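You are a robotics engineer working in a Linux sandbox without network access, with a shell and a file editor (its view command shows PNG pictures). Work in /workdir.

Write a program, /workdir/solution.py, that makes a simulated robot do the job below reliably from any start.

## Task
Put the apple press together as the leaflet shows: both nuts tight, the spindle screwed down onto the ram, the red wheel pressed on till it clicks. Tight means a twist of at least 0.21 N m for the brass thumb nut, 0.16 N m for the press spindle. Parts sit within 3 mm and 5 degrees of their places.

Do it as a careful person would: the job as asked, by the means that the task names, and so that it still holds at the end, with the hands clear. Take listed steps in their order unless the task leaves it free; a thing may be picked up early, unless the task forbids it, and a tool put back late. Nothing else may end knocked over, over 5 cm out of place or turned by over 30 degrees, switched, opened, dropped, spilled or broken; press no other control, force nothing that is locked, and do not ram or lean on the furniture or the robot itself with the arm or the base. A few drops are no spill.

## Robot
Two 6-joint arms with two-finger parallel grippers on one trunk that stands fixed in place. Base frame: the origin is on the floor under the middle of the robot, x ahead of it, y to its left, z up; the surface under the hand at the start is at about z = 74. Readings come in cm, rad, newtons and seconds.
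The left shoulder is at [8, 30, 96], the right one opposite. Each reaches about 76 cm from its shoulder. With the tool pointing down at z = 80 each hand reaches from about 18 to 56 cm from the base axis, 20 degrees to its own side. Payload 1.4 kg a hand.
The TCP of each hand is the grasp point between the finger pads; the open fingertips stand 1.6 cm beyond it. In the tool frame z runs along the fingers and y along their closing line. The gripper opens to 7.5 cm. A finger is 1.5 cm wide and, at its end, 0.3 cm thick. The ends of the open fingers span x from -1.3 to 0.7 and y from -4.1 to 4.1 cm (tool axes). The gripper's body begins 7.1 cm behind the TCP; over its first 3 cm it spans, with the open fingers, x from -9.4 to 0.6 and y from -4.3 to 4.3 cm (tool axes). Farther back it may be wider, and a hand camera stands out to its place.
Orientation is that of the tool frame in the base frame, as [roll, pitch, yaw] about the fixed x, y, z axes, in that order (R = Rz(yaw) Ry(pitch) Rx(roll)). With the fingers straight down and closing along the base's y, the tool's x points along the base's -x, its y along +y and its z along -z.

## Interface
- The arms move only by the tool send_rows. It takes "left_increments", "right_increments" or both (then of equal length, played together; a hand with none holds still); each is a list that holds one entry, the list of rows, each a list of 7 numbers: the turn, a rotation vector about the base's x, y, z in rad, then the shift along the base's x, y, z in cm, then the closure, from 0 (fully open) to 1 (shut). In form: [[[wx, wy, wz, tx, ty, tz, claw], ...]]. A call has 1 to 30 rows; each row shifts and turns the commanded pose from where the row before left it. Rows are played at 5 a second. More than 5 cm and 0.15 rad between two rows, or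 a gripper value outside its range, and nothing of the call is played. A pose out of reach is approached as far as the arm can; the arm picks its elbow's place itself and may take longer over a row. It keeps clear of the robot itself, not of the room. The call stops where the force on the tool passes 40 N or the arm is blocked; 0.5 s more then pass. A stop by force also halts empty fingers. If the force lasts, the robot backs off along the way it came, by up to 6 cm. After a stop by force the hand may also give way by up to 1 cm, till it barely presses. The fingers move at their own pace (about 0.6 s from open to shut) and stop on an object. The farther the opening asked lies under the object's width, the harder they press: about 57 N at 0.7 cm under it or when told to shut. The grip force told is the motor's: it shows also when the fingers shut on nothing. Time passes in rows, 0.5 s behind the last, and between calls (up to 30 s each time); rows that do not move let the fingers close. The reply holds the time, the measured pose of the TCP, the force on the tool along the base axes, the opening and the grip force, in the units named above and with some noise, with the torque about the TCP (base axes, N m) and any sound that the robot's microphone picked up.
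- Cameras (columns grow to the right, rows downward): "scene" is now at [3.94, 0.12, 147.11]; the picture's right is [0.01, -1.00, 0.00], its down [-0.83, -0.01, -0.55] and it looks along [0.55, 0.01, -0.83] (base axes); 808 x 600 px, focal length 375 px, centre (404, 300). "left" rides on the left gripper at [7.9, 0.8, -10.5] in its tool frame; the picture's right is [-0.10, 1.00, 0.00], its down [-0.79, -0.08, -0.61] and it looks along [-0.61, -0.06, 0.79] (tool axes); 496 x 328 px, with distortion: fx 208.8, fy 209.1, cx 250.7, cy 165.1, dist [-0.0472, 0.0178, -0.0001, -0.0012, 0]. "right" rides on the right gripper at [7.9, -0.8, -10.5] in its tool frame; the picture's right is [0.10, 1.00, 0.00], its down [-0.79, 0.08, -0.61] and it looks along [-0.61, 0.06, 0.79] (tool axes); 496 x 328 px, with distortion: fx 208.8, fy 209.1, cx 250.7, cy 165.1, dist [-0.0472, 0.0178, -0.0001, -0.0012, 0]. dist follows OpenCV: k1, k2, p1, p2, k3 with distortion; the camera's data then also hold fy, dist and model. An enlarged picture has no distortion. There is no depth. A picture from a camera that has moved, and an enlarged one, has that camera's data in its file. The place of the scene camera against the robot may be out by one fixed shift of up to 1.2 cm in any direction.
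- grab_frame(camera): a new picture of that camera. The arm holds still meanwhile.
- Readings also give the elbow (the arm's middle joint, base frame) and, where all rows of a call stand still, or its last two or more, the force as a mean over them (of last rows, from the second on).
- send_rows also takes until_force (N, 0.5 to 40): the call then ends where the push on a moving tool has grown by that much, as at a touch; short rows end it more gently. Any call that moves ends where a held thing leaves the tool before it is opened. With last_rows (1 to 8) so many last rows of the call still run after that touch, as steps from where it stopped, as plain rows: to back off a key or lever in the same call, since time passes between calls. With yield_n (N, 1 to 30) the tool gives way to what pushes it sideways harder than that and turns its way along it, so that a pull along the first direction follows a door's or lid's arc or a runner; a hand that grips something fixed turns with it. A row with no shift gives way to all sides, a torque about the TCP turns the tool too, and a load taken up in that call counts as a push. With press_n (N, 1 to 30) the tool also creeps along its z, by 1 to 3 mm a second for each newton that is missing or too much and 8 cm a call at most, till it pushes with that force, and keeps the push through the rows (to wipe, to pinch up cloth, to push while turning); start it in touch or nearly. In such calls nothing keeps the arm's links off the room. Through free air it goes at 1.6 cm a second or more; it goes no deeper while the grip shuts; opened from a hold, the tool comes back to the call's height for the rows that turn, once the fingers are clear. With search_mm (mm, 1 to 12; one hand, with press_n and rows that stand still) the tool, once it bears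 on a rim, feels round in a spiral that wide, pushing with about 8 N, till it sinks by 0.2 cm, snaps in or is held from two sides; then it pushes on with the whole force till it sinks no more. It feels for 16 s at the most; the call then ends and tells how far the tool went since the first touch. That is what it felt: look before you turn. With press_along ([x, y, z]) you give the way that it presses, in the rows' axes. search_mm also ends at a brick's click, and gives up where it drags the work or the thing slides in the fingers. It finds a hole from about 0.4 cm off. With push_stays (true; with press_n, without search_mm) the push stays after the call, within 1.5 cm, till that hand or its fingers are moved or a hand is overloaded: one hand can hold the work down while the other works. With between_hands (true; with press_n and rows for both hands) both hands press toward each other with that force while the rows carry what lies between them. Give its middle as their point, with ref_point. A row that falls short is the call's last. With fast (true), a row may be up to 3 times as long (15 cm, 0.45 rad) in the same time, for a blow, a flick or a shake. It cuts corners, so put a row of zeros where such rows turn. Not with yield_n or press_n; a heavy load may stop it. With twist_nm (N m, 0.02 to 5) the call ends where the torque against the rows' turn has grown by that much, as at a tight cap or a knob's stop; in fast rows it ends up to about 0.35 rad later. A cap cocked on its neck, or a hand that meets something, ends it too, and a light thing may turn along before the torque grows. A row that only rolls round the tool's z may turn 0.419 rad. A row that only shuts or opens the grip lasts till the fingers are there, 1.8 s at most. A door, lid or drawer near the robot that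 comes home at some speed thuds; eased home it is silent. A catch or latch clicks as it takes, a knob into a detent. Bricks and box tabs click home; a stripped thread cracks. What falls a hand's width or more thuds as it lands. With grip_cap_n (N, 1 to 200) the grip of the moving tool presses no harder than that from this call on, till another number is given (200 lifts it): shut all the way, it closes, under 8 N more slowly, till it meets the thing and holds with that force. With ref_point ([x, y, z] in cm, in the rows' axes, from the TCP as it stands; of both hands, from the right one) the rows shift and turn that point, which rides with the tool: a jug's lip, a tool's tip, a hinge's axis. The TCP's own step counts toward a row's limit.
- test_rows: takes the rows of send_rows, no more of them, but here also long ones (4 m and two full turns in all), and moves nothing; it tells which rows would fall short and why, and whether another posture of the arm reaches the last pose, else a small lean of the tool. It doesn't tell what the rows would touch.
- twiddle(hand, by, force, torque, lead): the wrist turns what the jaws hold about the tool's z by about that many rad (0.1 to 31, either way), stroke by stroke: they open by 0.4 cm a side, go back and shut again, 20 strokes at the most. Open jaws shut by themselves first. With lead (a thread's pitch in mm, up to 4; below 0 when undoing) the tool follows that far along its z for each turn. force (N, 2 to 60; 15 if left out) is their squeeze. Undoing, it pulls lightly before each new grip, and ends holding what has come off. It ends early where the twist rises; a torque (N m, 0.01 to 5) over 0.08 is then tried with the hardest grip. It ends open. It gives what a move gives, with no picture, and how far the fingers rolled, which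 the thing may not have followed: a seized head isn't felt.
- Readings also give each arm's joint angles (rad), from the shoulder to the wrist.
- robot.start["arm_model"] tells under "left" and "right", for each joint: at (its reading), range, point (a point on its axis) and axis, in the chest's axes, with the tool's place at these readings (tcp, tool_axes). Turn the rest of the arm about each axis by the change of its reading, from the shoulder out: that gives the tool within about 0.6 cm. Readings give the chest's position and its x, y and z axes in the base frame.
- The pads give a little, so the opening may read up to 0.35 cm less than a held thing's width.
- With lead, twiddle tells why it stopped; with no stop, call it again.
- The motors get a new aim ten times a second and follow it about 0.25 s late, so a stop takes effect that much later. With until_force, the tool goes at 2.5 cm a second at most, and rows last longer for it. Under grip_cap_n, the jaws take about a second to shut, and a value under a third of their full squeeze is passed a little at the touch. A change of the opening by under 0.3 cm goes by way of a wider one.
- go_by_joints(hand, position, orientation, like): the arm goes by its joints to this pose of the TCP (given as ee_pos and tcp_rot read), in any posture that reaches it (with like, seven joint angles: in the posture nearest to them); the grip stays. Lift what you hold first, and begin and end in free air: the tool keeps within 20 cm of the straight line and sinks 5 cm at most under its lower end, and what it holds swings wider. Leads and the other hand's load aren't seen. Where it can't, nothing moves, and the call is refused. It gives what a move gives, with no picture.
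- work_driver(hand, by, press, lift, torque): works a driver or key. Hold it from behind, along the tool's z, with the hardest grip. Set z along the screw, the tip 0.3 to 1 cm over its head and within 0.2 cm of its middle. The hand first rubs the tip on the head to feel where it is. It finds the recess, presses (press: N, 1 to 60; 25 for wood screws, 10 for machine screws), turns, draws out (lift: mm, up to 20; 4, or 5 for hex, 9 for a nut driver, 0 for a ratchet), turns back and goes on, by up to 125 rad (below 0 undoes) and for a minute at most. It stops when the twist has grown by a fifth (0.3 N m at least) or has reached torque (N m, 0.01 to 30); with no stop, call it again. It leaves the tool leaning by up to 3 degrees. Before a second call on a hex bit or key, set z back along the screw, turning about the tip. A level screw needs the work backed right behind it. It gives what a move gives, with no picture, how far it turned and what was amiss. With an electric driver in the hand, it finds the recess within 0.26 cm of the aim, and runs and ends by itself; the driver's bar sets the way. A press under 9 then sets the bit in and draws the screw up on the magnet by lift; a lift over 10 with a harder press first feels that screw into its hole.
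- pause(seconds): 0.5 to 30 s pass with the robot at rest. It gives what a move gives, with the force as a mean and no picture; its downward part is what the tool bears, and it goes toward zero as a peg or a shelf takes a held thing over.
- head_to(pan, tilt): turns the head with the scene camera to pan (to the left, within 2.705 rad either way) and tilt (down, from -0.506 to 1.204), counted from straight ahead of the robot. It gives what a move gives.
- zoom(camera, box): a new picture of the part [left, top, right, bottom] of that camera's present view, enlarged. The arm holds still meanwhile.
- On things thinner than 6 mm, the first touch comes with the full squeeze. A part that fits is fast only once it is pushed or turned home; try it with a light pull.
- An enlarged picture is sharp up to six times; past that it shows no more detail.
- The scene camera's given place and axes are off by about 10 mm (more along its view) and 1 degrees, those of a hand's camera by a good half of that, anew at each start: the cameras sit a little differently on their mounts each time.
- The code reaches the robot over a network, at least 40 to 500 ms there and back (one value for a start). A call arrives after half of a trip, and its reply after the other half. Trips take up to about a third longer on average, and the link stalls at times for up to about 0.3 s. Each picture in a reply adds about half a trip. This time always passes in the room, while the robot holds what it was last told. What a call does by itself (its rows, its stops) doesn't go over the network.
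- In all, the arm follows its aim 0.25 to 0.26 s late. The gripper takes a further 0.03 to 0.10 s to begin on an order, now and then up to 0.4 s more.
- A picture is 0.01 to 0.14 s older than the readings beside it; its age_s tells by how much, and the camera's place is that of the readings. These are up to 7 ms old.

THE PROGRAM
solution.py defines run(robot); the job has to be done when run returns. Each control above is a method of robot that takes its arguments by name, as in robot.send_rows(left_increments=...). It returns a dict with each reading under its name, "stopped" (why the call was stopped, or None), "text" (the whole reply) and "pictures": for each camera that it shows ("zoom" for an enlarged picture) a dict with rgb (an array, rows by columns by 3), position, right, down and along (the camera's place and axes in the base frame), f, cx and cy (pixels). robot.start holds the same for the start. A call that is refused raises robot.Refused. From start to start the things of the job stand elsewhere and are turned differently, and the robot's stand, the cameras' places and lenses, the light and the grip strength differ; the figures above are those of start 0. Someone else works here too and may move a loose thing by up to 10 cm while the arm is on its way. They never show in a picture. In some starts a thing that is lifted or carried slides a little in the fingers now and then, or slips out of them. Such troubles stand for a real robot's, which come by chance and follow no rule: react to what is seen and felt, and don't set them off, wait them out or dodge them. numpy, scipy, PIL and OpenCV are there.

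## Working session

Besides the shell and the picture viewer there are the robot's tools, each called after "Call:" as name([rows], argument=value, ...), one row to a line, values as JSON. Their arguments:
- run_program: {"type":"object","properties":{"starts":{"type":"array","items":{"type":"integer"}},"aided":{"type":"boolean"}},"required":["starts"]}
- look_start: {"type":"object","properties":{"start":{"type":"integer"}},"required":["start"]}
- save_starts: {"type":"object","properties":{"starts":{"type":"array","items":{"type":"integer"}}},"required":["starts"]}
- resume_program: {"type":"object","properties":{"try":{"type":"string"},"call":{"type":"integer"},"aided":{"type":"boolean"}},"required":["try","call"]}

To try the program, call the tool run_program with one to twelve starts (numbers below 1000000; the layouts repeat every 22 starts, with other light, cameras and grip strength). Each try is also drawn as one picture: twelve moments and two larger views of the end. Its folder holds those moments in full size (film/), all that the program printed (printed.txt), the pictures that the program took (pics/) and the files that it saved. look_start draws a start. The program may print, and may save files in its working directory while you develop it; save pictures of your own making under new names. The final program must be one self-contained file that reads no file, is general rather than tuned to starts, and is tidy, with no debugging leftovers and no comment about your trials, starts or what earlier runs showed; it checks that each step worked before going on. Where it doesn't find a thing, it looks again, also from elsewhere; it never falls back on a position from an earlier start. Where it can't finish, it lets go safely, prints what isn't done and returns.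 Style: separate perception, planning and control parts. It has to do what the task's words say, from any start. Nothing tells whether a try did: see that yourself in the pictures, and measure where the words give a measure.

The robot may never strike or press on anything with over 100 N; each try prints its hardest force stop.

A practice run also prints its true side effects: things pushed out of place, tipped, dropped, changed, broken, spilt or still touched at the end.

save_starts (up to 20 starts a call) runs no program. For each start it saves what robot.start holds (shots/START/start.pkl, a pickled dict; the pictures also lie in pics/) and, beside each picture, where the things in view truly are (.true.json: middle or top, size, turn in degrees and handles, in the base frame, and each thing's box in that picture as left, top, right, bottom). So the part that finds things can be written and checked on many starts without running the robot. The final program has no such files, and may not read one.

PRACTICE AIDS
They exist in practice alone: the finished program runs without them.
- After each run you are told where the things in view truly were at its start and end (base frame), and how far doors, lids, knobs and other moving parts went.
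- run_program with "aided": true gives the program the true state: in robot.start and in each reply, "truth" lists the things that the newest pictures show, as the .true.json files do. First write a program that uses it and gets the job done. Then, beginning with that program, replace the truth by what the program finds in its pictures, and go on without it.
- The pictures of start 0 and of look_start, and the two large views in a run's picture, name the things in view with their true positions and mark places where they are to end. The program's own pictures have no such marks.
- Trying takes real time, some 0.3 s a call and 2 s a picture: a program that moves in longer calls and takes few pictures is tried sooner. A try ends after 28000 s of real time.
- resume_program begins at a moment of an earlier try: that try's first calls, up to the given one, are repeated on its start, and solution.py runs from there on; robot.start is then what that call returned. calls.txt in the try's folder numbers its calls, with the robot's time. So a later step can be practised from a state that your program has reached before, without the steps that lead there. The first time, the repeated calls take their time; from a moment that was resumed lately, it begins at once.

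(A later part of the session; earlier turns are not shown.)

```bash
cd /workdir; cat src/70_arm.py src/75_sight.py src/77_survey.py
```

```text
# =============================================================================
# Control of the arms
# =============================================================================

FULL_WIDTH = 7.5
PINCH = np.array([0.1, 0, 0.95])


def line_between(a, b, shift=1.0, turn=0.08, about=(0, 0, 0)):
    """Poses from a (left out) to b, with a point of the tool on a straight line."""
    pivot = pose(about)
    step = step_between(a @ pivot, b @ pivot)
    count = int(np.ceil(max(np.linalg.norm(step[:3]) / turn, np.linalg.norm(step[3:]) / shift, 1e-6)))
    return np.array([stepped(a @ pivot, step * (k + 1) / count) @ inv(pivot) for k in range(count)])


class Arm:
    """One arm: its readings, the estimate of where its hand truly is, and its moves."""

    ROW_TURN, ROW_SHIFT = 0.145, 4.8
    STIFFNESS = np.array([8000, 8000, 8000, 1000, 1000, 1000])
    FRICTION = DEG * np.array([0.3, 0.85, 0.5, 0.4, 0.38, 0.38])

    def __init__(self, rig, name, start):
        self.rig, self.name, self.side = rig, name, 1 if name == "left" else -1
        self.chain = Chain(start["arm_model"][name], np.array(start["chest position"]))
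        self.calibration = Calibration(self.chain)
        self.hand = Body(name + " hand", palm_solids(self.side))
        self.fingers = [Body("finger", finger_solids(sign), parent=self.hand) for sign in (-1, 1)]
        self.carriages = [Body("carriage", carriage_solids(sign, sign == self.side), parent=finger)
                          for sign, finger in zip((-1, 1), self.fingers)]
        self.command = self.read_pose(start)
        self.mount = inv(self.command) @ camera_pose(start["pictures"][name])
        self.camera = Camera(name, start["pictures"][name], self.mount, self.hand)
        self.bias, self.bias_count = np.zeros(6), np.zeros(6)
        self.claw, self.held, self.grasp, self.hold_width, self.borne = 0.0, None, None, 0.0, 0.0
        self.read, self.slack = self.chain.inverse(self.command)[0], np.zeros(6)
        self.take(start)

    # -- state ----------------------------------------------------------------

    def read_pose(self, reply):
        return pose(reply[self.name + "_ee_pos"], Rotation.from_euler("xyz", reply[self.name + "_tcp_rot"]).as_matrix())

    def take(self, reply):
        self.width, self.squeeze = float(reply[self.name + "_width"]), float(reply[self.name + "_gripper_force"])
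        self.force, self.torque = np.array(reply[self.name + "_ft_force"]), np.array(reply[self.name + "_wrist_torque"])
        for sign, finger in zip((-1, 1), self.fingers):
            finger.local = pose(Y * sign * self.width / 2)
        self.take_pose(self.read_pose(reply))

    def take_pose(self, reading):
        read = self.chain.inverse(reading)[0]
        moved = np.linalg.norm(step_between(self.chain.forward(self.read), reading) * (10, 10, 10, 1, 1, 1))
        if moved > 0.05:
            self.calibration.fade(min(0.12 + moved / 12, 1))
            self.slack = np.clip(self.slack + (read - self.read) / (0.17 * DEG), -1, 1)
        self.reading, self.read = reading, read
        self.slack = np.where(np.abs(self.lead) > 0.25 * DEG, np.sign(self.lead), self.slack)
        self.estimate()

    def estimate(self):
        self.hand.local = self.calibration.tool(self.read, self.slack)
        self.hand.cov = self.calibration.doubt(self.read, self.slack)

    @property
    def pose(self):
        return self.hand.pose

    @property
    def q(self):
        return self.calibration.angles(self.read, self.slack)

    @property
    def aim(self):
        return self.chain.inverse(self.command)[0]

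    @property
    def lead(self):
        """How far each joint's aim is ahead of the middle of the band in which friction holds it."""
        return self.aim - self.read - self.resting(self.read)

    def bodies(self):
        shoulder, elbow, wrist, flange = self.calibration.links(self.q)[0]
        links = Body("links", [rod(shoulder, elbow, 6), rod(elbow, wrist, 5.5), rod(wrist, flange, 5)])
        return [self.hand, links] + self.fingers + self.carriages

    def angles_for(self, poses):
        """Joint angles for poses near the present one, with all that is known of the errors here."""
        return self.calibration.inverse(poses)[0] - self.calibration.inverse(self.pose)[0] + self.q

    def slopes(self, q, point):
        """Turn of the tool and shift of one of its points for a unit turn of each joint."""
        q = q + self.calibration.state[Calibration.OFFSET]
        slopes = self.chain.jacobian(q)
        slopes[3:] += np.cross(slopes[:3].T, self.chain.forward(q)[:3, :3] @ point).T
        return slopes

    def yielding(self, q, force, point, torque=(0, 0, 0)):
        """How far the joints give way when a point of the tool exerts a force (N) and a torque (N cm)."""
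        return self.slopes(q, point).T @ np.concatenate([torque, force]) / self.STIFFNESS

    def resting(self, q):
        """The offset of the aim at which the joints bear the arm and its load with no help from friction."""
        if self.held is None:
            return self.bias
        middle = apply(inv(self.pose), self.held.bounds()[0])
        return self.bias + self.yielding(q, Z * self.borne * WEIGHTS[self.held.kind], middle)

    # -- moves ----------------------------------------------------------------

    def rows_to(self, aims):
        """Rows that lead the command through the aims (joint angles), rounded as the robot rounds them."""
        rows, command = [], self.command
        for aim in aims:
            start = self.chain.inverse(command)[0]
            for count in itertools.count(1):
                poses = [command, *self.chain.forward(np.linspace(start, aim, count + 1)[1:])]
                steps = np.array([step_between(a, b) for a, b in zip(poses, poses[1:])])
                if np.linalg.norm(steps[:, :3], axis=1).max() < self.ROW_TURN \
                        and np.linalg.norm(steps[:, 3:], axis=1).max() < self.ROW_SHIFT:
                    break
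            for target in poses[1:]:
                step = step_between(command, target)
                rows.append([*step[:3].round(4), *step[3:].round(2), self.claw])
                command = stepped(command, np.array(rows[-1][:6]))
        return rows

    def aims_along(self, path):
        """Aims that run ahead of a path by as much as friction and load hold the joints back."""
        lead = np.clip(self.lead, -self.FRICTION, self.FRICTION)
        aims = []
        for before, after in zip([self.q, *path], path):
            lead = np.clip(lead + (after - before) * self.FRICTION / (0.08 * DEG), -self.FRICTION, self.FRICTION)
            aims.append(after + lead + self.resting(after))
        return aims

    def play(self, aims, **options):
        """Lead the command through some aims; gives the reason if that was stopped."""
        return self.rig.play({self: self.rows_to(aims)}, **options)

    def follow(self, path, **options):
        return self.play(self.aims_along(path), **options)

    def travel(self, path, width=None):
        """Follow a path through free air, and learn from where the joints come to rest."""
        last_leg = path[-1] - (path[-3] if len(path) > 2 else self.q)
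        rows = self.rows_to(self.aims_along(path))
        if width is not None:
            self.claw = 1 - width / FULL_WIDTH
            rows.append([0] * 6 + [self.claw])
        stopped = self.rig.play({self: rows})
        if not stopped and (self.held is None or WEIGHTS[self.held.kind] < 0.5):
            telling = np.abs(last_leg) > 0.6 * DEG
            self.bias_count += telling
            surprise = np.clip(self.lead - np.sign(last_leg) * self.FRICTION, -0.8 * DEG, 0.8 * DEG)
            self.bias = self.bias + telling * surprise / np.minimum(self.bias_count + 1, 8)
        return stopped

    def slide_to(self, target, shift=1.0):
        return self.follow(self.angles_for(line_between(self.pose, target, shift, about=PINCH)))

    def slide(self, offset, shift=1.0):
        return self.slide_to(shifted(self.pose, offset), shift)

    def relax(self):
        """Take all push out of the joints."""
        return self.play([self.read + self.resting(self.read)])

    def error(self, target, point):
        """The turn, and the shift of a point of the tool, that are still wanting to a target."""
        return step_between(self.pose @ pose(point), target @ pose(point))

    def anchor(self):
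        """Set the command anew, to where the arm stands, after a stop has left it unknown."""
        self.command = self.chain.forward(self.read + self.resting(self.read))
        self.rig.take(self.rig.robot.go_by_joints(hand=self.name, position=self.command[:3, 3].tolist(),
                                                  orientation=Rotation.from_matrix(self.command[:3, :3]).as_euler("xyz").tolist()))

    def shake_to(self, aim):
        """Shake the wrist less and less about an aim, so that friction leaves it near there."""
        wrist = np.array([0, 0, 0, 1, 1, 1]) * DEG
        return self.play([aim + wrist * size for size in (1.1, -1, 0.9, -0.8, 0.7, -0.6, 0.5, -0.4, 0.3, 0, 0)])

    def set_width(self, width, **options):
        self.claw = float(np.clip(1 - width / FULL_WIDTH, 0, 1))
        return self.rig.play({self: [[0] * 6 + [self.claw]]}, **options)


class Rig:
    """The robot with its two arms."""

    def __init__(self, robot):
        self.robot = robot
        self.arms = self.left, self.right = [Arm(self, name, robot.start) for name in ("left", "right")]
        self.text = ""

    def other(self, arm):
        return self.right if arm is self.left else self.left

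    def take(self, reply):
        self.text = reply["text"]
        for arm in self.arms:
            arm.take(reply)

    def play(self, rows, **options):
        """Play rows for one arm or both; gives the reason if they were stopped."""
        length = max(len(own) for own in rows.values())
        for first in range(0, length, 30):
            batch = {}
            for arm, own in rows.items():
                own = (own + [[0] * 6 + [arm.claw]] * length)[first:min(first + 30, length)]
                batch[arm.name + "_increments"] = [[[float(value) for value in row] for row in own]]
                for row in own:
                    arm.command = stepped(arm.command, np.array(row[:6]))
            reply = self.robot.send_rows(**batch, **options)
            if reply["stopped"]:
                for arm in rows:
                    arm.command = arm.read_pose(reply)
            self.take(reply)
            if reply["stopped"]:
                return reply["stopped"]
        return None


# =============================================================================
# Perception: looking with the cameras
# =============================================================================

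class Sight:
    """Takes pictures and fits the world model to them."""

    HEAD_TILT = 0.95

    def __init__(self, rig, world):
        self.rig, self.world = rig, world
        self.head = None

    def bodies(self):
        return [self.world.table] + self.world.parts + [body for arm in self.rig.arms for body in arm.bodies()]

    def _zoom(self, name, frame):
        return self.rig.robot.zoom(camera=name, box=[float(value) for value in frame])["pictures"]["zoom"]

    def panorama(self):
        """The whole table, put together from six enlarged pictures of the head camera."""
        first = self.head is None
        if first:
            self.rig.take(self.rig.robot.head_to(pan=0.0, tilt=self.HEAD_TILT))
            self.head = Camera("scene", self.rig.robot.start["pictures"]["scene"], np.eye(4))
        tile = self.head.size / 3
        tiles = [[self._zoom("scene", [*corner, *(corner + tile)]) for corner in tile * [(k, row) for k in range(3)]]
                 for row in (0.4, 1.4)]
        view = View(dict(tiles[0][0], rgb=np.vstack([np.hstack([t["rgb"] for t in row]) for row in tiles])), self.head)
        if first:
            self.head.local = camera_pose(tiles[0][0])
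            self.head.balance(view, grid((38, 80), (-50, 50), 1.5))
        return view

    def head_view(self, points, border=1.0):
        return View(self._zoom("scene", self.head.frame_round(points, border, 6)), self.head)

    def hand_view(self, arm, points=None, border=1.0):
        frame = [0, 0, *arm.camera.size] if points is None else arm.camera.frame_round(points, border, 4)
        picture = self._zoom(arm.name, frame)
        reading = camera_pose(picture) @ inv(arm.mount)
        if np.linalg.norm(reading[:3, 3] - arm.reading[:3, 3]) > 0.07:
            arm.take_pose(reading)
        return View(picture, arm.camera)

    def fit_mount(self, arm):
        """Find where the camera truly sits on the hand, from the outlines of the fingers."""
        tips = [apply(finger.pose, [(0.7, 0, 1.5), (0.9, 0, -4)]) for finger in arm.fingers]
        view = self.hand_view(arm, np.vstack(tips), 1.5)
        fit = Fit([view], arm.fingers, self.bodies(), [arm.camera], passes=4)
        good = min(fit.support.values()) > 0.5
        if good:
            arm.camera.cov = fit.covariance(arm.camera) + spread(0.15, 0.03)
        else:
            fit.undo()
        return good

    def fix(self, arm, views, landmarks, loose=(), before=None, needed=0.5):
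        """Fit the hand's pose and the loose things to the views; keeps the result only if the pictures bear it out."""
        fit = Fit(views, [*landmarks, *loose], self.bodies(), [arm.hand, *loose])
        fit.good = all(fit.support[body] > needed and fit.seen[body] > 12 for body in loose) \
            and (not landmarks or any(fit.support[body] > needed and fit.seen[body] > 30 for body in landmarks))
        if not fit.good:
            fit.undo()
            return fit
        if before:
            fit.recall(*before)
        for body in loose:
            body.cov = fit.covariance(body) + spread(0.1, 0.02)
        arm.calibration.learn(arm.read, arm.slack, arm.pose, fit.covariance(arm.hand))
        arm.estimate()
        return fit


# =============================================================================
# Perception: the survey of the table
# =============================================================================

KIT = ("beam", "ram", "wheel", "black hoop", "flanged hoop", "nut", "nut", "spindle") + ("stave",) * 12
PLACES = grid((18, 82), (-75, 75), 0.5)
PLACES = PLACES[np.hypot(PLACES[:, 0] - 6, np.abs(PLACES[:, 1]) - 30) < 78]


class Survey:
    """Finds the things on the table and keeps the world model up to date."""

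    def __init__(self, sight):
        self.sight, self.world = sight, sight.world
        self.clues = None

    def missing(self):
        kinds = list(KIT)
        for part in self.world.parts:
            if part.kind in kinds:
                kinds.remove(part.kind)
        return kinds

    def first(self):
        """Find everything; this also fixes the head camera against the table."""
        self.world.parts = []
        view = self.sight.panorama()
        self.clues = Clues(view)
        press = self._find_fixture("press", grid((30, 75), (-35, 35), 1.0), spread((0.02, 0.02, 4), (1.5, 1.5, 0.01)))
        self._find_fixture("leaflet", grid((press.position[0] + 8, 100), (-40, 40), 0.7), spread((0, 1.5, 3), (0.8, 0.8, 0.1)))
        self._find_fixture("rack", grid((18, 75), (-60, 60), 0.8), spread((0.02, 0.02, 4), (1, 1, 0.01)))
        for kind in ("beam", "ram", "block", "wheel", "black hoop", "flanged hoop", "nut", "nut", "spindle"):
            self.search(kind, [self.clues])
        self._refit_all(view)
        for stave in self.world.all("stave"):
            stave.attach(None)
        points = grid((14, 84), (-75, 75), 1.0)
        self.world.floor = points[self.clues.on_table(points)]

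    def _find_fixture(self, kind, places, cov):
        guesses = likely_poses([self.clues], kind, np.eye(4), places, 1)
        if not guesses:
            raise Setback(f"the {kind} is not to be seen")
        part, head = Part(kind, guesses[0][1], cov=cov), self.sight.head
        staves = [Part("stave", part.pose @ pose(slot)) for slot in RACK_SLOTS if kind == "rack"]
        for stave in staves:
            stave.attach(part)
        self.world.parts += [part] + staves
        targets, free = [part] + staves, [part]
        if kind == "press":
            head.cov, free = spread((1, 1, 0), (0, 0, 1.5)), [part, head]
        elif kind == "rack":
            press = self.world.one("press")
            press.cov, targets, free = resting_spread(press, 0.5, 0.3), targets + [press], [part, head, press]
        fit = Fit([self.clues.view], targets, self.sight.bodies(), free, passes=4)
        if head in free:
            head.cov = fit.covariance(head)
        if fit.support[part] < 0.5 and kind != "leaflet":
            raise Setback(f"the {kind} is not clearly seen")
        self.clues.explain([part] + staves)
        return part

    def _refit_all(self, view):
        head, bodies = self.sight.head, self.sight.bodies()
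        targets = [part for part in self.world.parts if part.kind != "leaflet"]
        free = [part for part in targets if part.parent is None]
        for last in (False, True):
            for part in free:
                part.cov = resting_spread(part, 1, 2)
            head.cov = spread((1, 1, 0), (0, 0, 1.5))
            fit = Fit([view], targets, bodies, [head] + free, passes=2, seek=False)
            weak = [part for part in free if fit.support[part] < 0.9]
            if last or not weak:
                break
            for part in weak:
                part.cov = resting_spread(part, 0.5, 4)
                Fit([view], [target for target in targets if part in target.lineage()], bodies, [part], passes=2)

    def search(self, kind, clues, rests=(np.eye(4),)):
        part = find(kind, clues, self.sight.bodies(), PLACES, rests)
        if part is not None:
            self.world.parts.append(part)
            for clue in clues:
                clue.explain([part])
        return part
```

```bash
cd /workdir; cat src/80_routes.py src/82_grasps.py src/83_planner.py src/84_seats.py
```

```text
# =============================================================================
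# Planning: clearances and routes
# =============================================================================

LEVERS = np.array([60, 60, 45, 30, 24, 16])


def carry(poses, points):
    """Points of a frame at each of many poses."""
    return np.einsum("nij,pj->npi", poses[:, :3, :3], points) + poses[:, None, :3, 3]


def link_spheres(arm, qs):
    """Centres and radii of spheres round an arm's links."""
    (shoulder, elbow, wrist, flange), rotation = arm.calibration.links(qs)
    motor = -4.0 * rotation[..., 0]
    centres = [flange, flange + motor, wrist, wrist + motor] + [wrist + (elbow - wrist) * k for k in (0.25, 0.5, 0.75, 1)] \
        + [elbow + (shoulder - elbow) * k for k in (0.3, 0.6)]
    return np.stack(centres, -2), np.array([4, 4, 4.2, 4.2, 4.5, 5.5, 6.5, 7, 6, 6])


def hand_spheres(arm, qs):
    """A few coarse spheres round a gripper."""
    points = np.array([(-0.5, 0, -0.5), (-4, 0, -7), (-4.4, 0, -13), CAMERA_BOX * (1, arm.side, 1), (3, 0, -12)])
    return carry(arm.calibration.forward(qs), points), np.array([4.5, 7.5, 4, 2.5, 3])


class Space:
    """What an arm, with what it holds, has to keep clear of."""

    WIDE = 3.0

    def __init__(self, arm, obstacles, width, load=None, other=None):
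        self.arm, self.obstacles = arm, obstacles
        self.outline = gripper_outline(arm.side, round(width, 1))
        if load is not None:
            self.outline += load
        self.other = None
        if other is not None:
            spheres = [link_spheres(other, other.q[None]), hand_spheres(other, other.q[None])]
            self.other = np.vstack([s[0][0] for s in spheres]), np.concatenate([s[1] for s in spheres])

    def gaps(self, qs, floor=0.0):
        """The clearance at each set of joint angles; the table counts as lower by floor."""
        arm = self.arm
        tools = arm.calibration.forward(qs)
        links, radii = link_spheres(arm, qs)
        points = carry(tools, self.outline.points)
        gaps = np.minimum(clearance(self.obstacles, points, self.outline.radii, self.WIDE),
                          clearance(self.obstacles, links, radii, self.WIDE))
        gaps = np.minimum(gaps, (points[..., 2] - self.outline.radii).min(1) - TABLE_TOP + floor)
        gaps = np.minimum(gaps, (links[..., 2] - radii).min(1) - TABLE_TOP)
        camera = carry(tools, (CAMERA_BOX * (1, arm.side, 1))[None])
        gaps = np.minimum(gaps, 3 * (np.linalg.norm(links[:, 4:] - camera, axis=-1) - (5, 5.5, 6, 6, 6, 6)).min(1))
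        if self.other is not None:
            hand, hand_radii = hand_spheres(arm, qs)
            centres, radii = np.concatenate([links, hand], 1), np.concatenate([radii, hand_radii])
            apart = np.linalg.norm(centres[:, :, None] - self.other[0], axis=-1) - radii[:, None] - self.other[1]
            gaps = np.minimum(gaps, apart.min((1, 2)))
        return gaps

    def route(self, start, goal):
        """Joint angles along a clear way, closer together where it is narrow; None if none is found."""
        ends = self.gaps(np.array([start, goal]))
        best, best_want = None, np.inf
        for number, vias in enumerate(self._detours(start, goal)):
            path = self._densify([start, *vias, goal])
            travel = np.cumsum(np.append(0, np.abs(np.diff(path, axis=0) * LEVERS).max(1)))
            away = np.array([travel, travel[-1] - travel])
            needed = np.minimum((ends[:, None] + 0.05 * np.maximum(away - 12, 0)).min(0) - 0.2, 0.7)
            liked = np.minimum((ends[:, None] + 0.15 * away).min(0) - 0.25, 2.2)
            if np.any(self.gaps(path[2::4]) < needed[2::4]):
                continue
            gaps = self.gaps(path)
            want = np.max(liked - gaps)
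            if np.all(gaps >= needed) and want < best_want:
                best, best_want = self._pace(path, gaps), want
            if best_want <= 0.05 * number:
                break
        return best

    def _detours(self, start, goal):
        calibration = self.arm.calibration
        yield []
        ends = calibration.forward(np.array([start, goal]))
        for rises in ((0, 5), (5, 0), (5, 5), (0, 11), (11, 0), (5, 11), (11, 5), (11, 11), (18, 11), (11, 18), (20, 20)):
            vias = [self._lifted(q, tool, rise) for q, tool, rise in zip((start, goal), ends, rises) if rise]
            yield vias
        random = np.random.default_rng(1)
        for _ in range(60):
            back = [shifted(tool, Z * random.uniform(0, 10) - tool[:3, 2] * random.uniform(0, 8)) for tool in ends]
            vias, margins = calibration.inverse(np.array(back))
            vias = [via if margin > 0 else q for via, margin, q in zip(vias, margins, (start, goal))]
            middle = (vias[0] + vias[1]) / 2 + random.normal((0, -0.3, -0.1, 0, 0, 0), 0.25)
            yield [vias[0], np.clip(middle, self.arm.chain.low + 0.1, self.arm.chain.high - 0.1), vias[1]]

    def _lifted(self, q, tool, rise):
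        lifted, margin = self.arm.calibration.inverse(shifted(tool, Z * rise))
        return lifted if margin > 0.02 else q - np.array([0, rise / 50, 0, 0, 0, 0])

    @staticmethod
    def _densify(corners):
        path = [corners[0]]
        for a, b in zip(corners, corners[1:]):
            path += list(np.linspace(a, b, int(np.abs((b - a) * LEVERS).max() / 1.2) + 2)[1:])

    @staticmethod
    def _pace(path, gaps):
        near = np.array([gaps[max(k - 3, 0):k + 4].min() for k in range(len(path))])
        kept, k = [], 0
        while k < len(path) - 1:
            k = min(k + (4 if near[k:k + 5].min() > 2.9 else 2 if near[k] > 1.2 else 1), len(path) - 1)
            kept.append(path[k])
        return kept


# =============================================================================
# Planning: grasps
# =============================================================================


class Grasp:
    """A pose of the tool in a part's frame: the fingertips meet at a point, leaning about their closing line."""

    def __init__(self, point, azimuth, lean, width, merit=0.0):
        closing = heading(azimuth * DEG)
        approach = rot(closing * lean * DEG) @ -Z
        rotation = np.column_stack([np.cross(closing, approach), closing, approach])
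        self.tool = pose(np.asarray(point) - rotation @ PINCH, rotation)
        self.lean, self.width, self.merit = lean, width, merit
        outline = gripper_outline(1, width)
        self.clears_table = np.min(apply(self.tool, outline.points)[:, 2] - outline.radii) > -0.2


def stave_grasps():
    for depth, merit in ((0.25, -0.6), (0.6, -0.25), (1.1, -0.1), (1.8, 0), (3.2, 0)):
        for lean in range(-80, 41, 10):
            point = (STAVE_LENGTH - depth) * Z
            yield Grasp(point, 90, lean, 2.4, merit - 0.004 * abs(lean))
            for aside in (0, -0.6 * np.sign(lean)) if abs(lean) > 15 else (0,):
                yield Grasp(point + aside * -Y, 0, lean, 1.0, merit - 0.004 * abs(lean) - 0.1 * abs(aside))


def hoop_grasps(wall, wall_merit):
    for lean, azimuth in itertools.product(range(-55, 31, 5), (90, 270)):
        for out, height, merit in ((7.7, 0.7, 0), (8.1, 0.8, -0.1), (8.4, 1.1, -0.4)):
            yield Grasp((out, 0, height), azimuth, lean, 0.96, merit)
    for azimuth in range(30, 151, 15):
        for lean, flip in itertools.product(range(-50, 31, 10), (0, 180)):
            yield Grasp((6.61 - wall / 2) * heading(azimuth * DEG) + 0.75 * Z, azimuth + flip, lean, wall, wall_merit)


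def beam_grasps():
    for along, lean in itertools.product((-7, -4, 0, 4, 7), range(-60, 31, 5)):
        yield Grasp((along, 0, 1.2), 90, lean, 3.6, -0.07 * abs(along))
    for azimuth, lean in itertools.product(range(0, 180, 15), range(0, 66, 8)):
        yield Grasp((0, 0, 3.25), azimuth, -lean, 2.96, -1.0)


def round_grasps(width, heights, azimuth=0):
    for (height, merit), lean in itertools.product(heights, range(-79, 21, 3)):
        yield Grasp((0, 0, height), azimuth, lean, width, merit - 0.003 * abs(lean))


GRASPS = {
    "stave": list(stave_grasps()),
    "black hoop": list(hoop_grasps(0.26, -0.3)),
    "flanged hoop": list(hoop_grasps(1.41, -0.8)),
    "ram": list(round_grasps(2.96, [(7.6, 0), (8.4, -0.1), (5.5, -0.1)])),
    "beam": list(beam_grasps()),
    "nut": list(round_grasps(3.11, [(0.9, 0), (1.15, -0.2)])),
    "spindle": list(round_grasps(2.76, [(8.0, 0)], 30)),
    "wheel": list(round_grasps(3.18, [(1.6, 0), (1.95, -0.2)])),
}


def symmetries(kind):
    """The turns about its own axis that leave a thing looking the same."""
    return np.array([upright(0, 0, 0, yaw) for yaw in np.arange(0, 359 * DEG, PERIODS[kind] or 12 * DEG)])


class Station:
    """Where a part is picked up or put down, and the ways there: offsets of the part, from the last to the first.

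    The fingers need some room beyond the part's width. The part may be let go
    early, by some cm above its place, at some cost.
    """

    def __init__(self, where, ways, room, early=((0.0, 0.0),)):
        self.where, self.ways, self.room, self.early = where, ways, room, early


class Choice:
    """The best way to use one grasp at one station."""

    def __init__(self, rating, where, way, early):
        self.rating, self.where, self.way, self.early = rating, where, way, early


class Transfer:
    """One arm takes a part from where it is to a station."""

    def __init__(self, arm, part, grasp, source, get, station, put):
        self.arm, self.part, self.grasp = arm, part, grasp
        self.source, self.get, self.station, self.put = source, get, station, put
        self.rating = grasp.merit + get.rating + put.rating


def resting_place(kind, where):
    """The station of a part that rests, or is to rest, on the table or in the rack."""
    if kind == "stave":
        return Station(where, [[5 * Z]], 1.2)
    return Station(where, [[4 * Z] if kind in ("ram", "spindle") else [4 * Z, 10 * Z]], 1.6)


# =============================================================================
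# Planning: which arm takes which part where, and with which grasp
# =============================================================================

def best_of(moves):
    return max((move for move in moves if move is not None), key=lambda move: move.rating, default=None)


def favourites(choices, count=14):
    """The better half of the choices that also serve on the table, thinned out evenly."""
    ranked = sorted((grasp for grasp in choices if grasp.clears_table), key=lambda grasp: -choices[grasp].rating - grasp.merit)
    ranked = ranked[:max(count, len(ranked) // 2)]
    return {grasp: choices[grasp] for grasp in ranked[::max(len(ranked) // count, 1)]}


class Planner:
    """Rates grasps by reach and room: 0 is at ease, -2 is awkward."""

    OTHER_WAY, REGRASP, AWKWARD = 0.5, 0.8, -2.3

    def __init__(self, rig, world):
        self.rig, self.world = rig, world

    @staticmethod
    def _reach(arm, tools, offsets):
        """Joint angles for tool poses at some offsets, and the poses' ratings for reach alone."""
        qs, margins = arm.calibration.inverse(np.array([pose(offset) @ tools for offset in offsets]))
        margin = margins.min(0)
        rating = -1.2 * ramp(margin, 0.25, 0) ** 2 - 0.05 * np.sum(qs[0, ..., 4:] ** 2, -1)
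        return qs, np.where(margin > 0.015, rating, -np.inf)

    def _rate(self, space, tools, offsets, ratings):
        """Lowers the ratings of tool poses that lack room or reach at some offsets, to -inf for impossible ones."""
        qs, reach = self._reach(space.arm, tools, offsets)
        gap = np.where(np.isfinite(reach + ratings), np.inf, -1.0)
        for q in qs:
            alive = np.flatnonzero(gap > 0.05)
            if len(alive):
                gap[alive] = np.minimum(gap[alive], space.gaps(q[alive], floor=0.25))
        room = -1.5 * ramp(gap, 0.6, 0) ** 2 - 0.3 * ramp(gap, 2, 0)
        return np.where(gap > 0.05, np.minimum(reach + room, ratings), -np.inf)

    def choices(self, arm, kind, station, obstacles, grasps=None):
        """For each grasp that serves at a station: the best of the part's symmetric poses."""
        grasps = GRASPS[kind] if grasps is None else grasps
        wheres = station.where @ symmetries(kind)
        found = {}
        for width in {grasp.width for grasp in grasps}:
            alike = [grasp for grasp in grasps if grasp.width == width]
            tools = (wheres @ np.array([grasp.tool for grasp in alike])[:, None]).reshape(-1, 4, 4)
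            space = Space(arm, obstacles, width + station.room)
            ways = np.array([self._rate(space, tools, way, np.zeros(len(tools))) - self.OTHER_WAY * number
                             for number, way in enumerate(station.ways)])
            for early, cost in station.early:
                ratings = self._rate(space, tools, [early * Z], ways.max(0)).reshape(len(alike), -1) - cost
                for grasp, row, best_ways in zip(alike, ratings, ways.argmax(0).reshape(ratings.shape)):
                    k = row.argmax()
                    if row[k] > (found[grasp].rating if grasp in found else -np.inf):
                        found[grasp] = Choice(row[k], wheres[k], station.ways[best_ways[k]], early)
        return found

    def ease(self, kind, station, obstacles, grasps=None):
        """The best rating that any arm gets at a station; grasps may be given for each arm."""
        return max((choice.rating + grasp.merit for arm in self.rig.arms
                    for grasp, choice in self.choices(arm, kind, station, obstacles, grasps and grasps[arm]).items()), default=-9)

    def direct(self, parts, station):
        """The best way to take one of some like parts to a station in one go, or None."""
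        moves = []
        for arm in self.rig.arms:
            nearest = sorted(parts, key=lambda part: np.linalg.norm(part.position[:2] - arm.chain.origin[:2]))
            puts = self.choices(arm, parts[0].kind, station, self.world.obstacles(nearest[0]))
            for part in nearest[:5] if puts else ():
                source = resting_place(part.kind, part.pose)
                gets = self.choices(arm, part.kind, source, self.world.obstacles(part), list(puts))
                moves += [Transfer(arm, part, grasp, source, get, station, puts[grasp]) for grasp, get in gets.items()]
        return best_of(moves)

    def by_way_of(self, wheres, part, seat, later=()):
        """The best way to set a part down in one of some poses, from where it can go on to its seat, or None.

        Later bodies will stand in the way by the time that it goes on.
        """
        kind, source, now = part.kind, resting_place(part.kind, part.pose), self.world.obstacles(part)
        gets = {arm: favourites(self.choices(arm, kind, source, now)) for arm in self.rig.arms}
        puts = {arm: favourites(self.choices(arm, kind, seat, now + list(later))) for arm in self.rig.arms}
        room = clearance(now, carry(wheres, part_outline(kind).points[::3]), 0, 12)
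        detour = np.linalg.norm(wheres[:, :2, 3] - part.position[:2], axis=1) \
            + 2 * np.linalg.norm(wheres[:, :2, 3] - seat.where[:2, 3], axis=1)
        bonus = np.where(room > 2.5, 0.03 * room, -np.inf) - 0.003 * detour
        hope = self._hope(kind, wheres, gets) + np.maximum(self._hope(kind, wheres, puts), -6) + bonus
        moves = []
        for k in [k for k in np.argsort(-hope)[:24] if np.isfinite(hope[k]) and any(puts.values())]:
            station = resting_place(kind, wheres[k])
            move = best_of(Transfer(arm, part, grasp, source, gets[arm][grasp], station, put) for arm in self.rig.arms
                           for grasp, put in self.choices(arm, kind, station, now, list(gets[arm])).items())
            if move is not None:
                onward = [get.rating + grasp.merit + puts[arm][grasp].rating for arm in self.rig.arms
                          for grasp, get in self.choices(arm, kind, station, now + list(later), list(puts[arm])).items()]
                move.rating = 0.6 * move.rating + max(onward, default=-6) + bonus[k] - self.REGRASP
                moves.append(move)
        return best_of(moves)

    def _hope(self, kind, wheres, choices):
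        """For each pose of a part, the best rating that some grasps might get there if nothing were in the way."""
        hope = np.full(len(wheres), -np.inf)
        alike = wheres[:, None] @ symmetries(kind)[::1 if PERIODS[kind] else 3]
        for arm, own in choices.items():
            for grasp, choice in own.items():
                reach = self._reach(arm, alike @ grasp.tool, [0 * Z, 8 * Z])[1].max(1)
                hope = np.maximum(hope, reach + choice.rating + grasp.merit)
        return hope

    def next_move(self, parts, seat):
        """The best next move toward filling a seat with one of some like parts, or None."""
        move = self.direct(parts, seat)
        if move is None or move.rating < self.AWKWARD:
            wheres = self.world.resting_poses(seat.kind)
            move = best_of([move] + [self.by_way_of(wheres, part, seat) for part in parts[:2]])
        return move

    def blocker(self, parts, seat):
        """The loose part that most hinders filling a seat, if there is one."""
        def ease(*except_for):
            obstacles = self.world.obstacles(*parts, *except_for)
            return self.ease(seat.kind, seat, obstacles) \
                + max(self.ease(seat.kind, resting_place(seat.kind, part.pose), obstacles) for part in parts[:2])

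        spots = np.array([seat.where[:2, 3]] + [part.position[:2] for part in parts[:2]])
        near = [other for other in self.world.obstacles(*parts) if not other.fitted and other.kind != "stave"
                and np.linalg.norm(spots - other.position[:2], axis=1).min() < 28]
        needed = ease() + 0.7
        gains = {other: ease(other) for other in near}
        return max((other for other in near if gains[other] > needed), key=gains.get, default=None)

    def shut_in(self, part, later):
        """Whether a part would be much harder to take once some later bodies stand in the press."""
        source, now = resting_place(part.kind, part.pose), self.world.obstacles(part)
        then = self.ease(part.kind, source, now + later)
        return then < -0.9 and self.ease(part.kind, source, now) > then + 0.3

    def aside(self, part, seat, later):
        """The best way to set a part down where it is out of the way of the work, or None."""
        wheres = self.world.resting_poses(part.kind)
        offsets = wheres[:, :2, 3] - self.world.one("press").position[:2]
        apart = np.linalg.norm(wheres[:, :2, 3] - part.position[:2], axis=1) > 10
        return self.by_way_of(wheres[apart & (offsets[:, 1] < -23)], part, seat, later)

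    def stave_order(self, seats, staves):
        """The order in which to fill the pockets: the one that can best be filled last is taken out first."""
        fixed = [body for body in self.world.obstacles() if body.fitted]
        usable = {}
        for arm in self.rig.arms:
            nearest = min(staves, key=lambda stave: np.linalg.norm(stave.position - arm.chain.origin))
            usable[arm] = list(self.choices(arm, "stave", resting_place("stave", nearest.pose), fixed)) or None
        stand_ins = {seat: Part("stave", seat.where) for seat in seats}
        order = []
        while stand_ins:
            order.insert(0, max(stand_ins, key=lambda seat: self.ease(
                "stave", seat, fixed + [part for other, part in stand_ins.items() if other is not seat], usable)))
            del stand_ins[order[0]]
        return order


# =============================================================================
# Planning: where each part belongs
# =============================================================================

class Seat(Station):
    """A part's place in the press, which it enters at some depth above, within some tolerance sideways."""

    def __init__(self, kind, where, depth, within, ways=None, room=0.8, early=((0.0, 0.0),)):
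        ways = ways or [[(depth + 2.5) * Z], [(depth + 1.5) * Z - 2 * X]]
        super().__init__(where, [[(depth + 0.8) * Z] + way for way in ways], room, early)
        self.kind, self.depth, self.within = kind, depth, within
        self.part = None


def stave_seats(press):
    seats = []
    for number in range(12):
        where = press.pose @ upright(0, 0, 0, number * 30 * DEG) @ pose((POCKET_RADIUS, 0, POCKET_FLOOR))
        ways = [[1.2 * where[:3, 0] + height * Z for height in (3.4, 11.5)], [3.4 * Z - 3.5 * where[:3, 0]]]
        seats.append(Seat("stave", where, RING_TOP - POCKET_FLOOR, 0.07, ways, 0.4, ((0, 0), (0.7, 0.15), (1.2, 0.4), (1.5, 0.8))))
    return seats


def other_seats(press):
    def at(height, y=0.0, yaw=0.0):
        return press.pose @ upright(0, y, height, yaw)

    stave_top = POCKET_FLOOR + STAVE_LENGTH
    ram_top = RING_TOP + RAM_HEIGHT
    return [Seat("black hoop", at(RING_TOP), stave_top - RING_TOP, 0.07, early=((0, 0), (0.7, 0.2), (1.5, 0.5), (2.5, 1.0))),
            Seat("flanged hoop", at(stave_top - 1.4), 1.4, 0.07),
            Seat("ram", at(RING_TOP), stave_top + 0.2 - RING_TOP, 0.1, early=((0, 0), (0.6, 0.4))),
            Seat("beam", at(POST_TOP, yaw=90 * DEG), STUD_TOP - POST_TOP, 0.06, early=((0, 0), (0.6, 0.3), (1.2, 0.7))),
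            *[Seat("nut", at(POST_TOP + BEAM_HEIGHT, side * POST_Y), STUD_TOP - POST_TOP - BEAM_HEIGHT, 0.06) for side in (-1, 1)],
            Seat("spindle", at(ram_top), POST_TOP + BUSH_TOP - ram_top, 0.08),
            Seat("wheel", at(ram_top + HEX_TOP), PIN_TOP - HEX_TOP, 0.06)]
```

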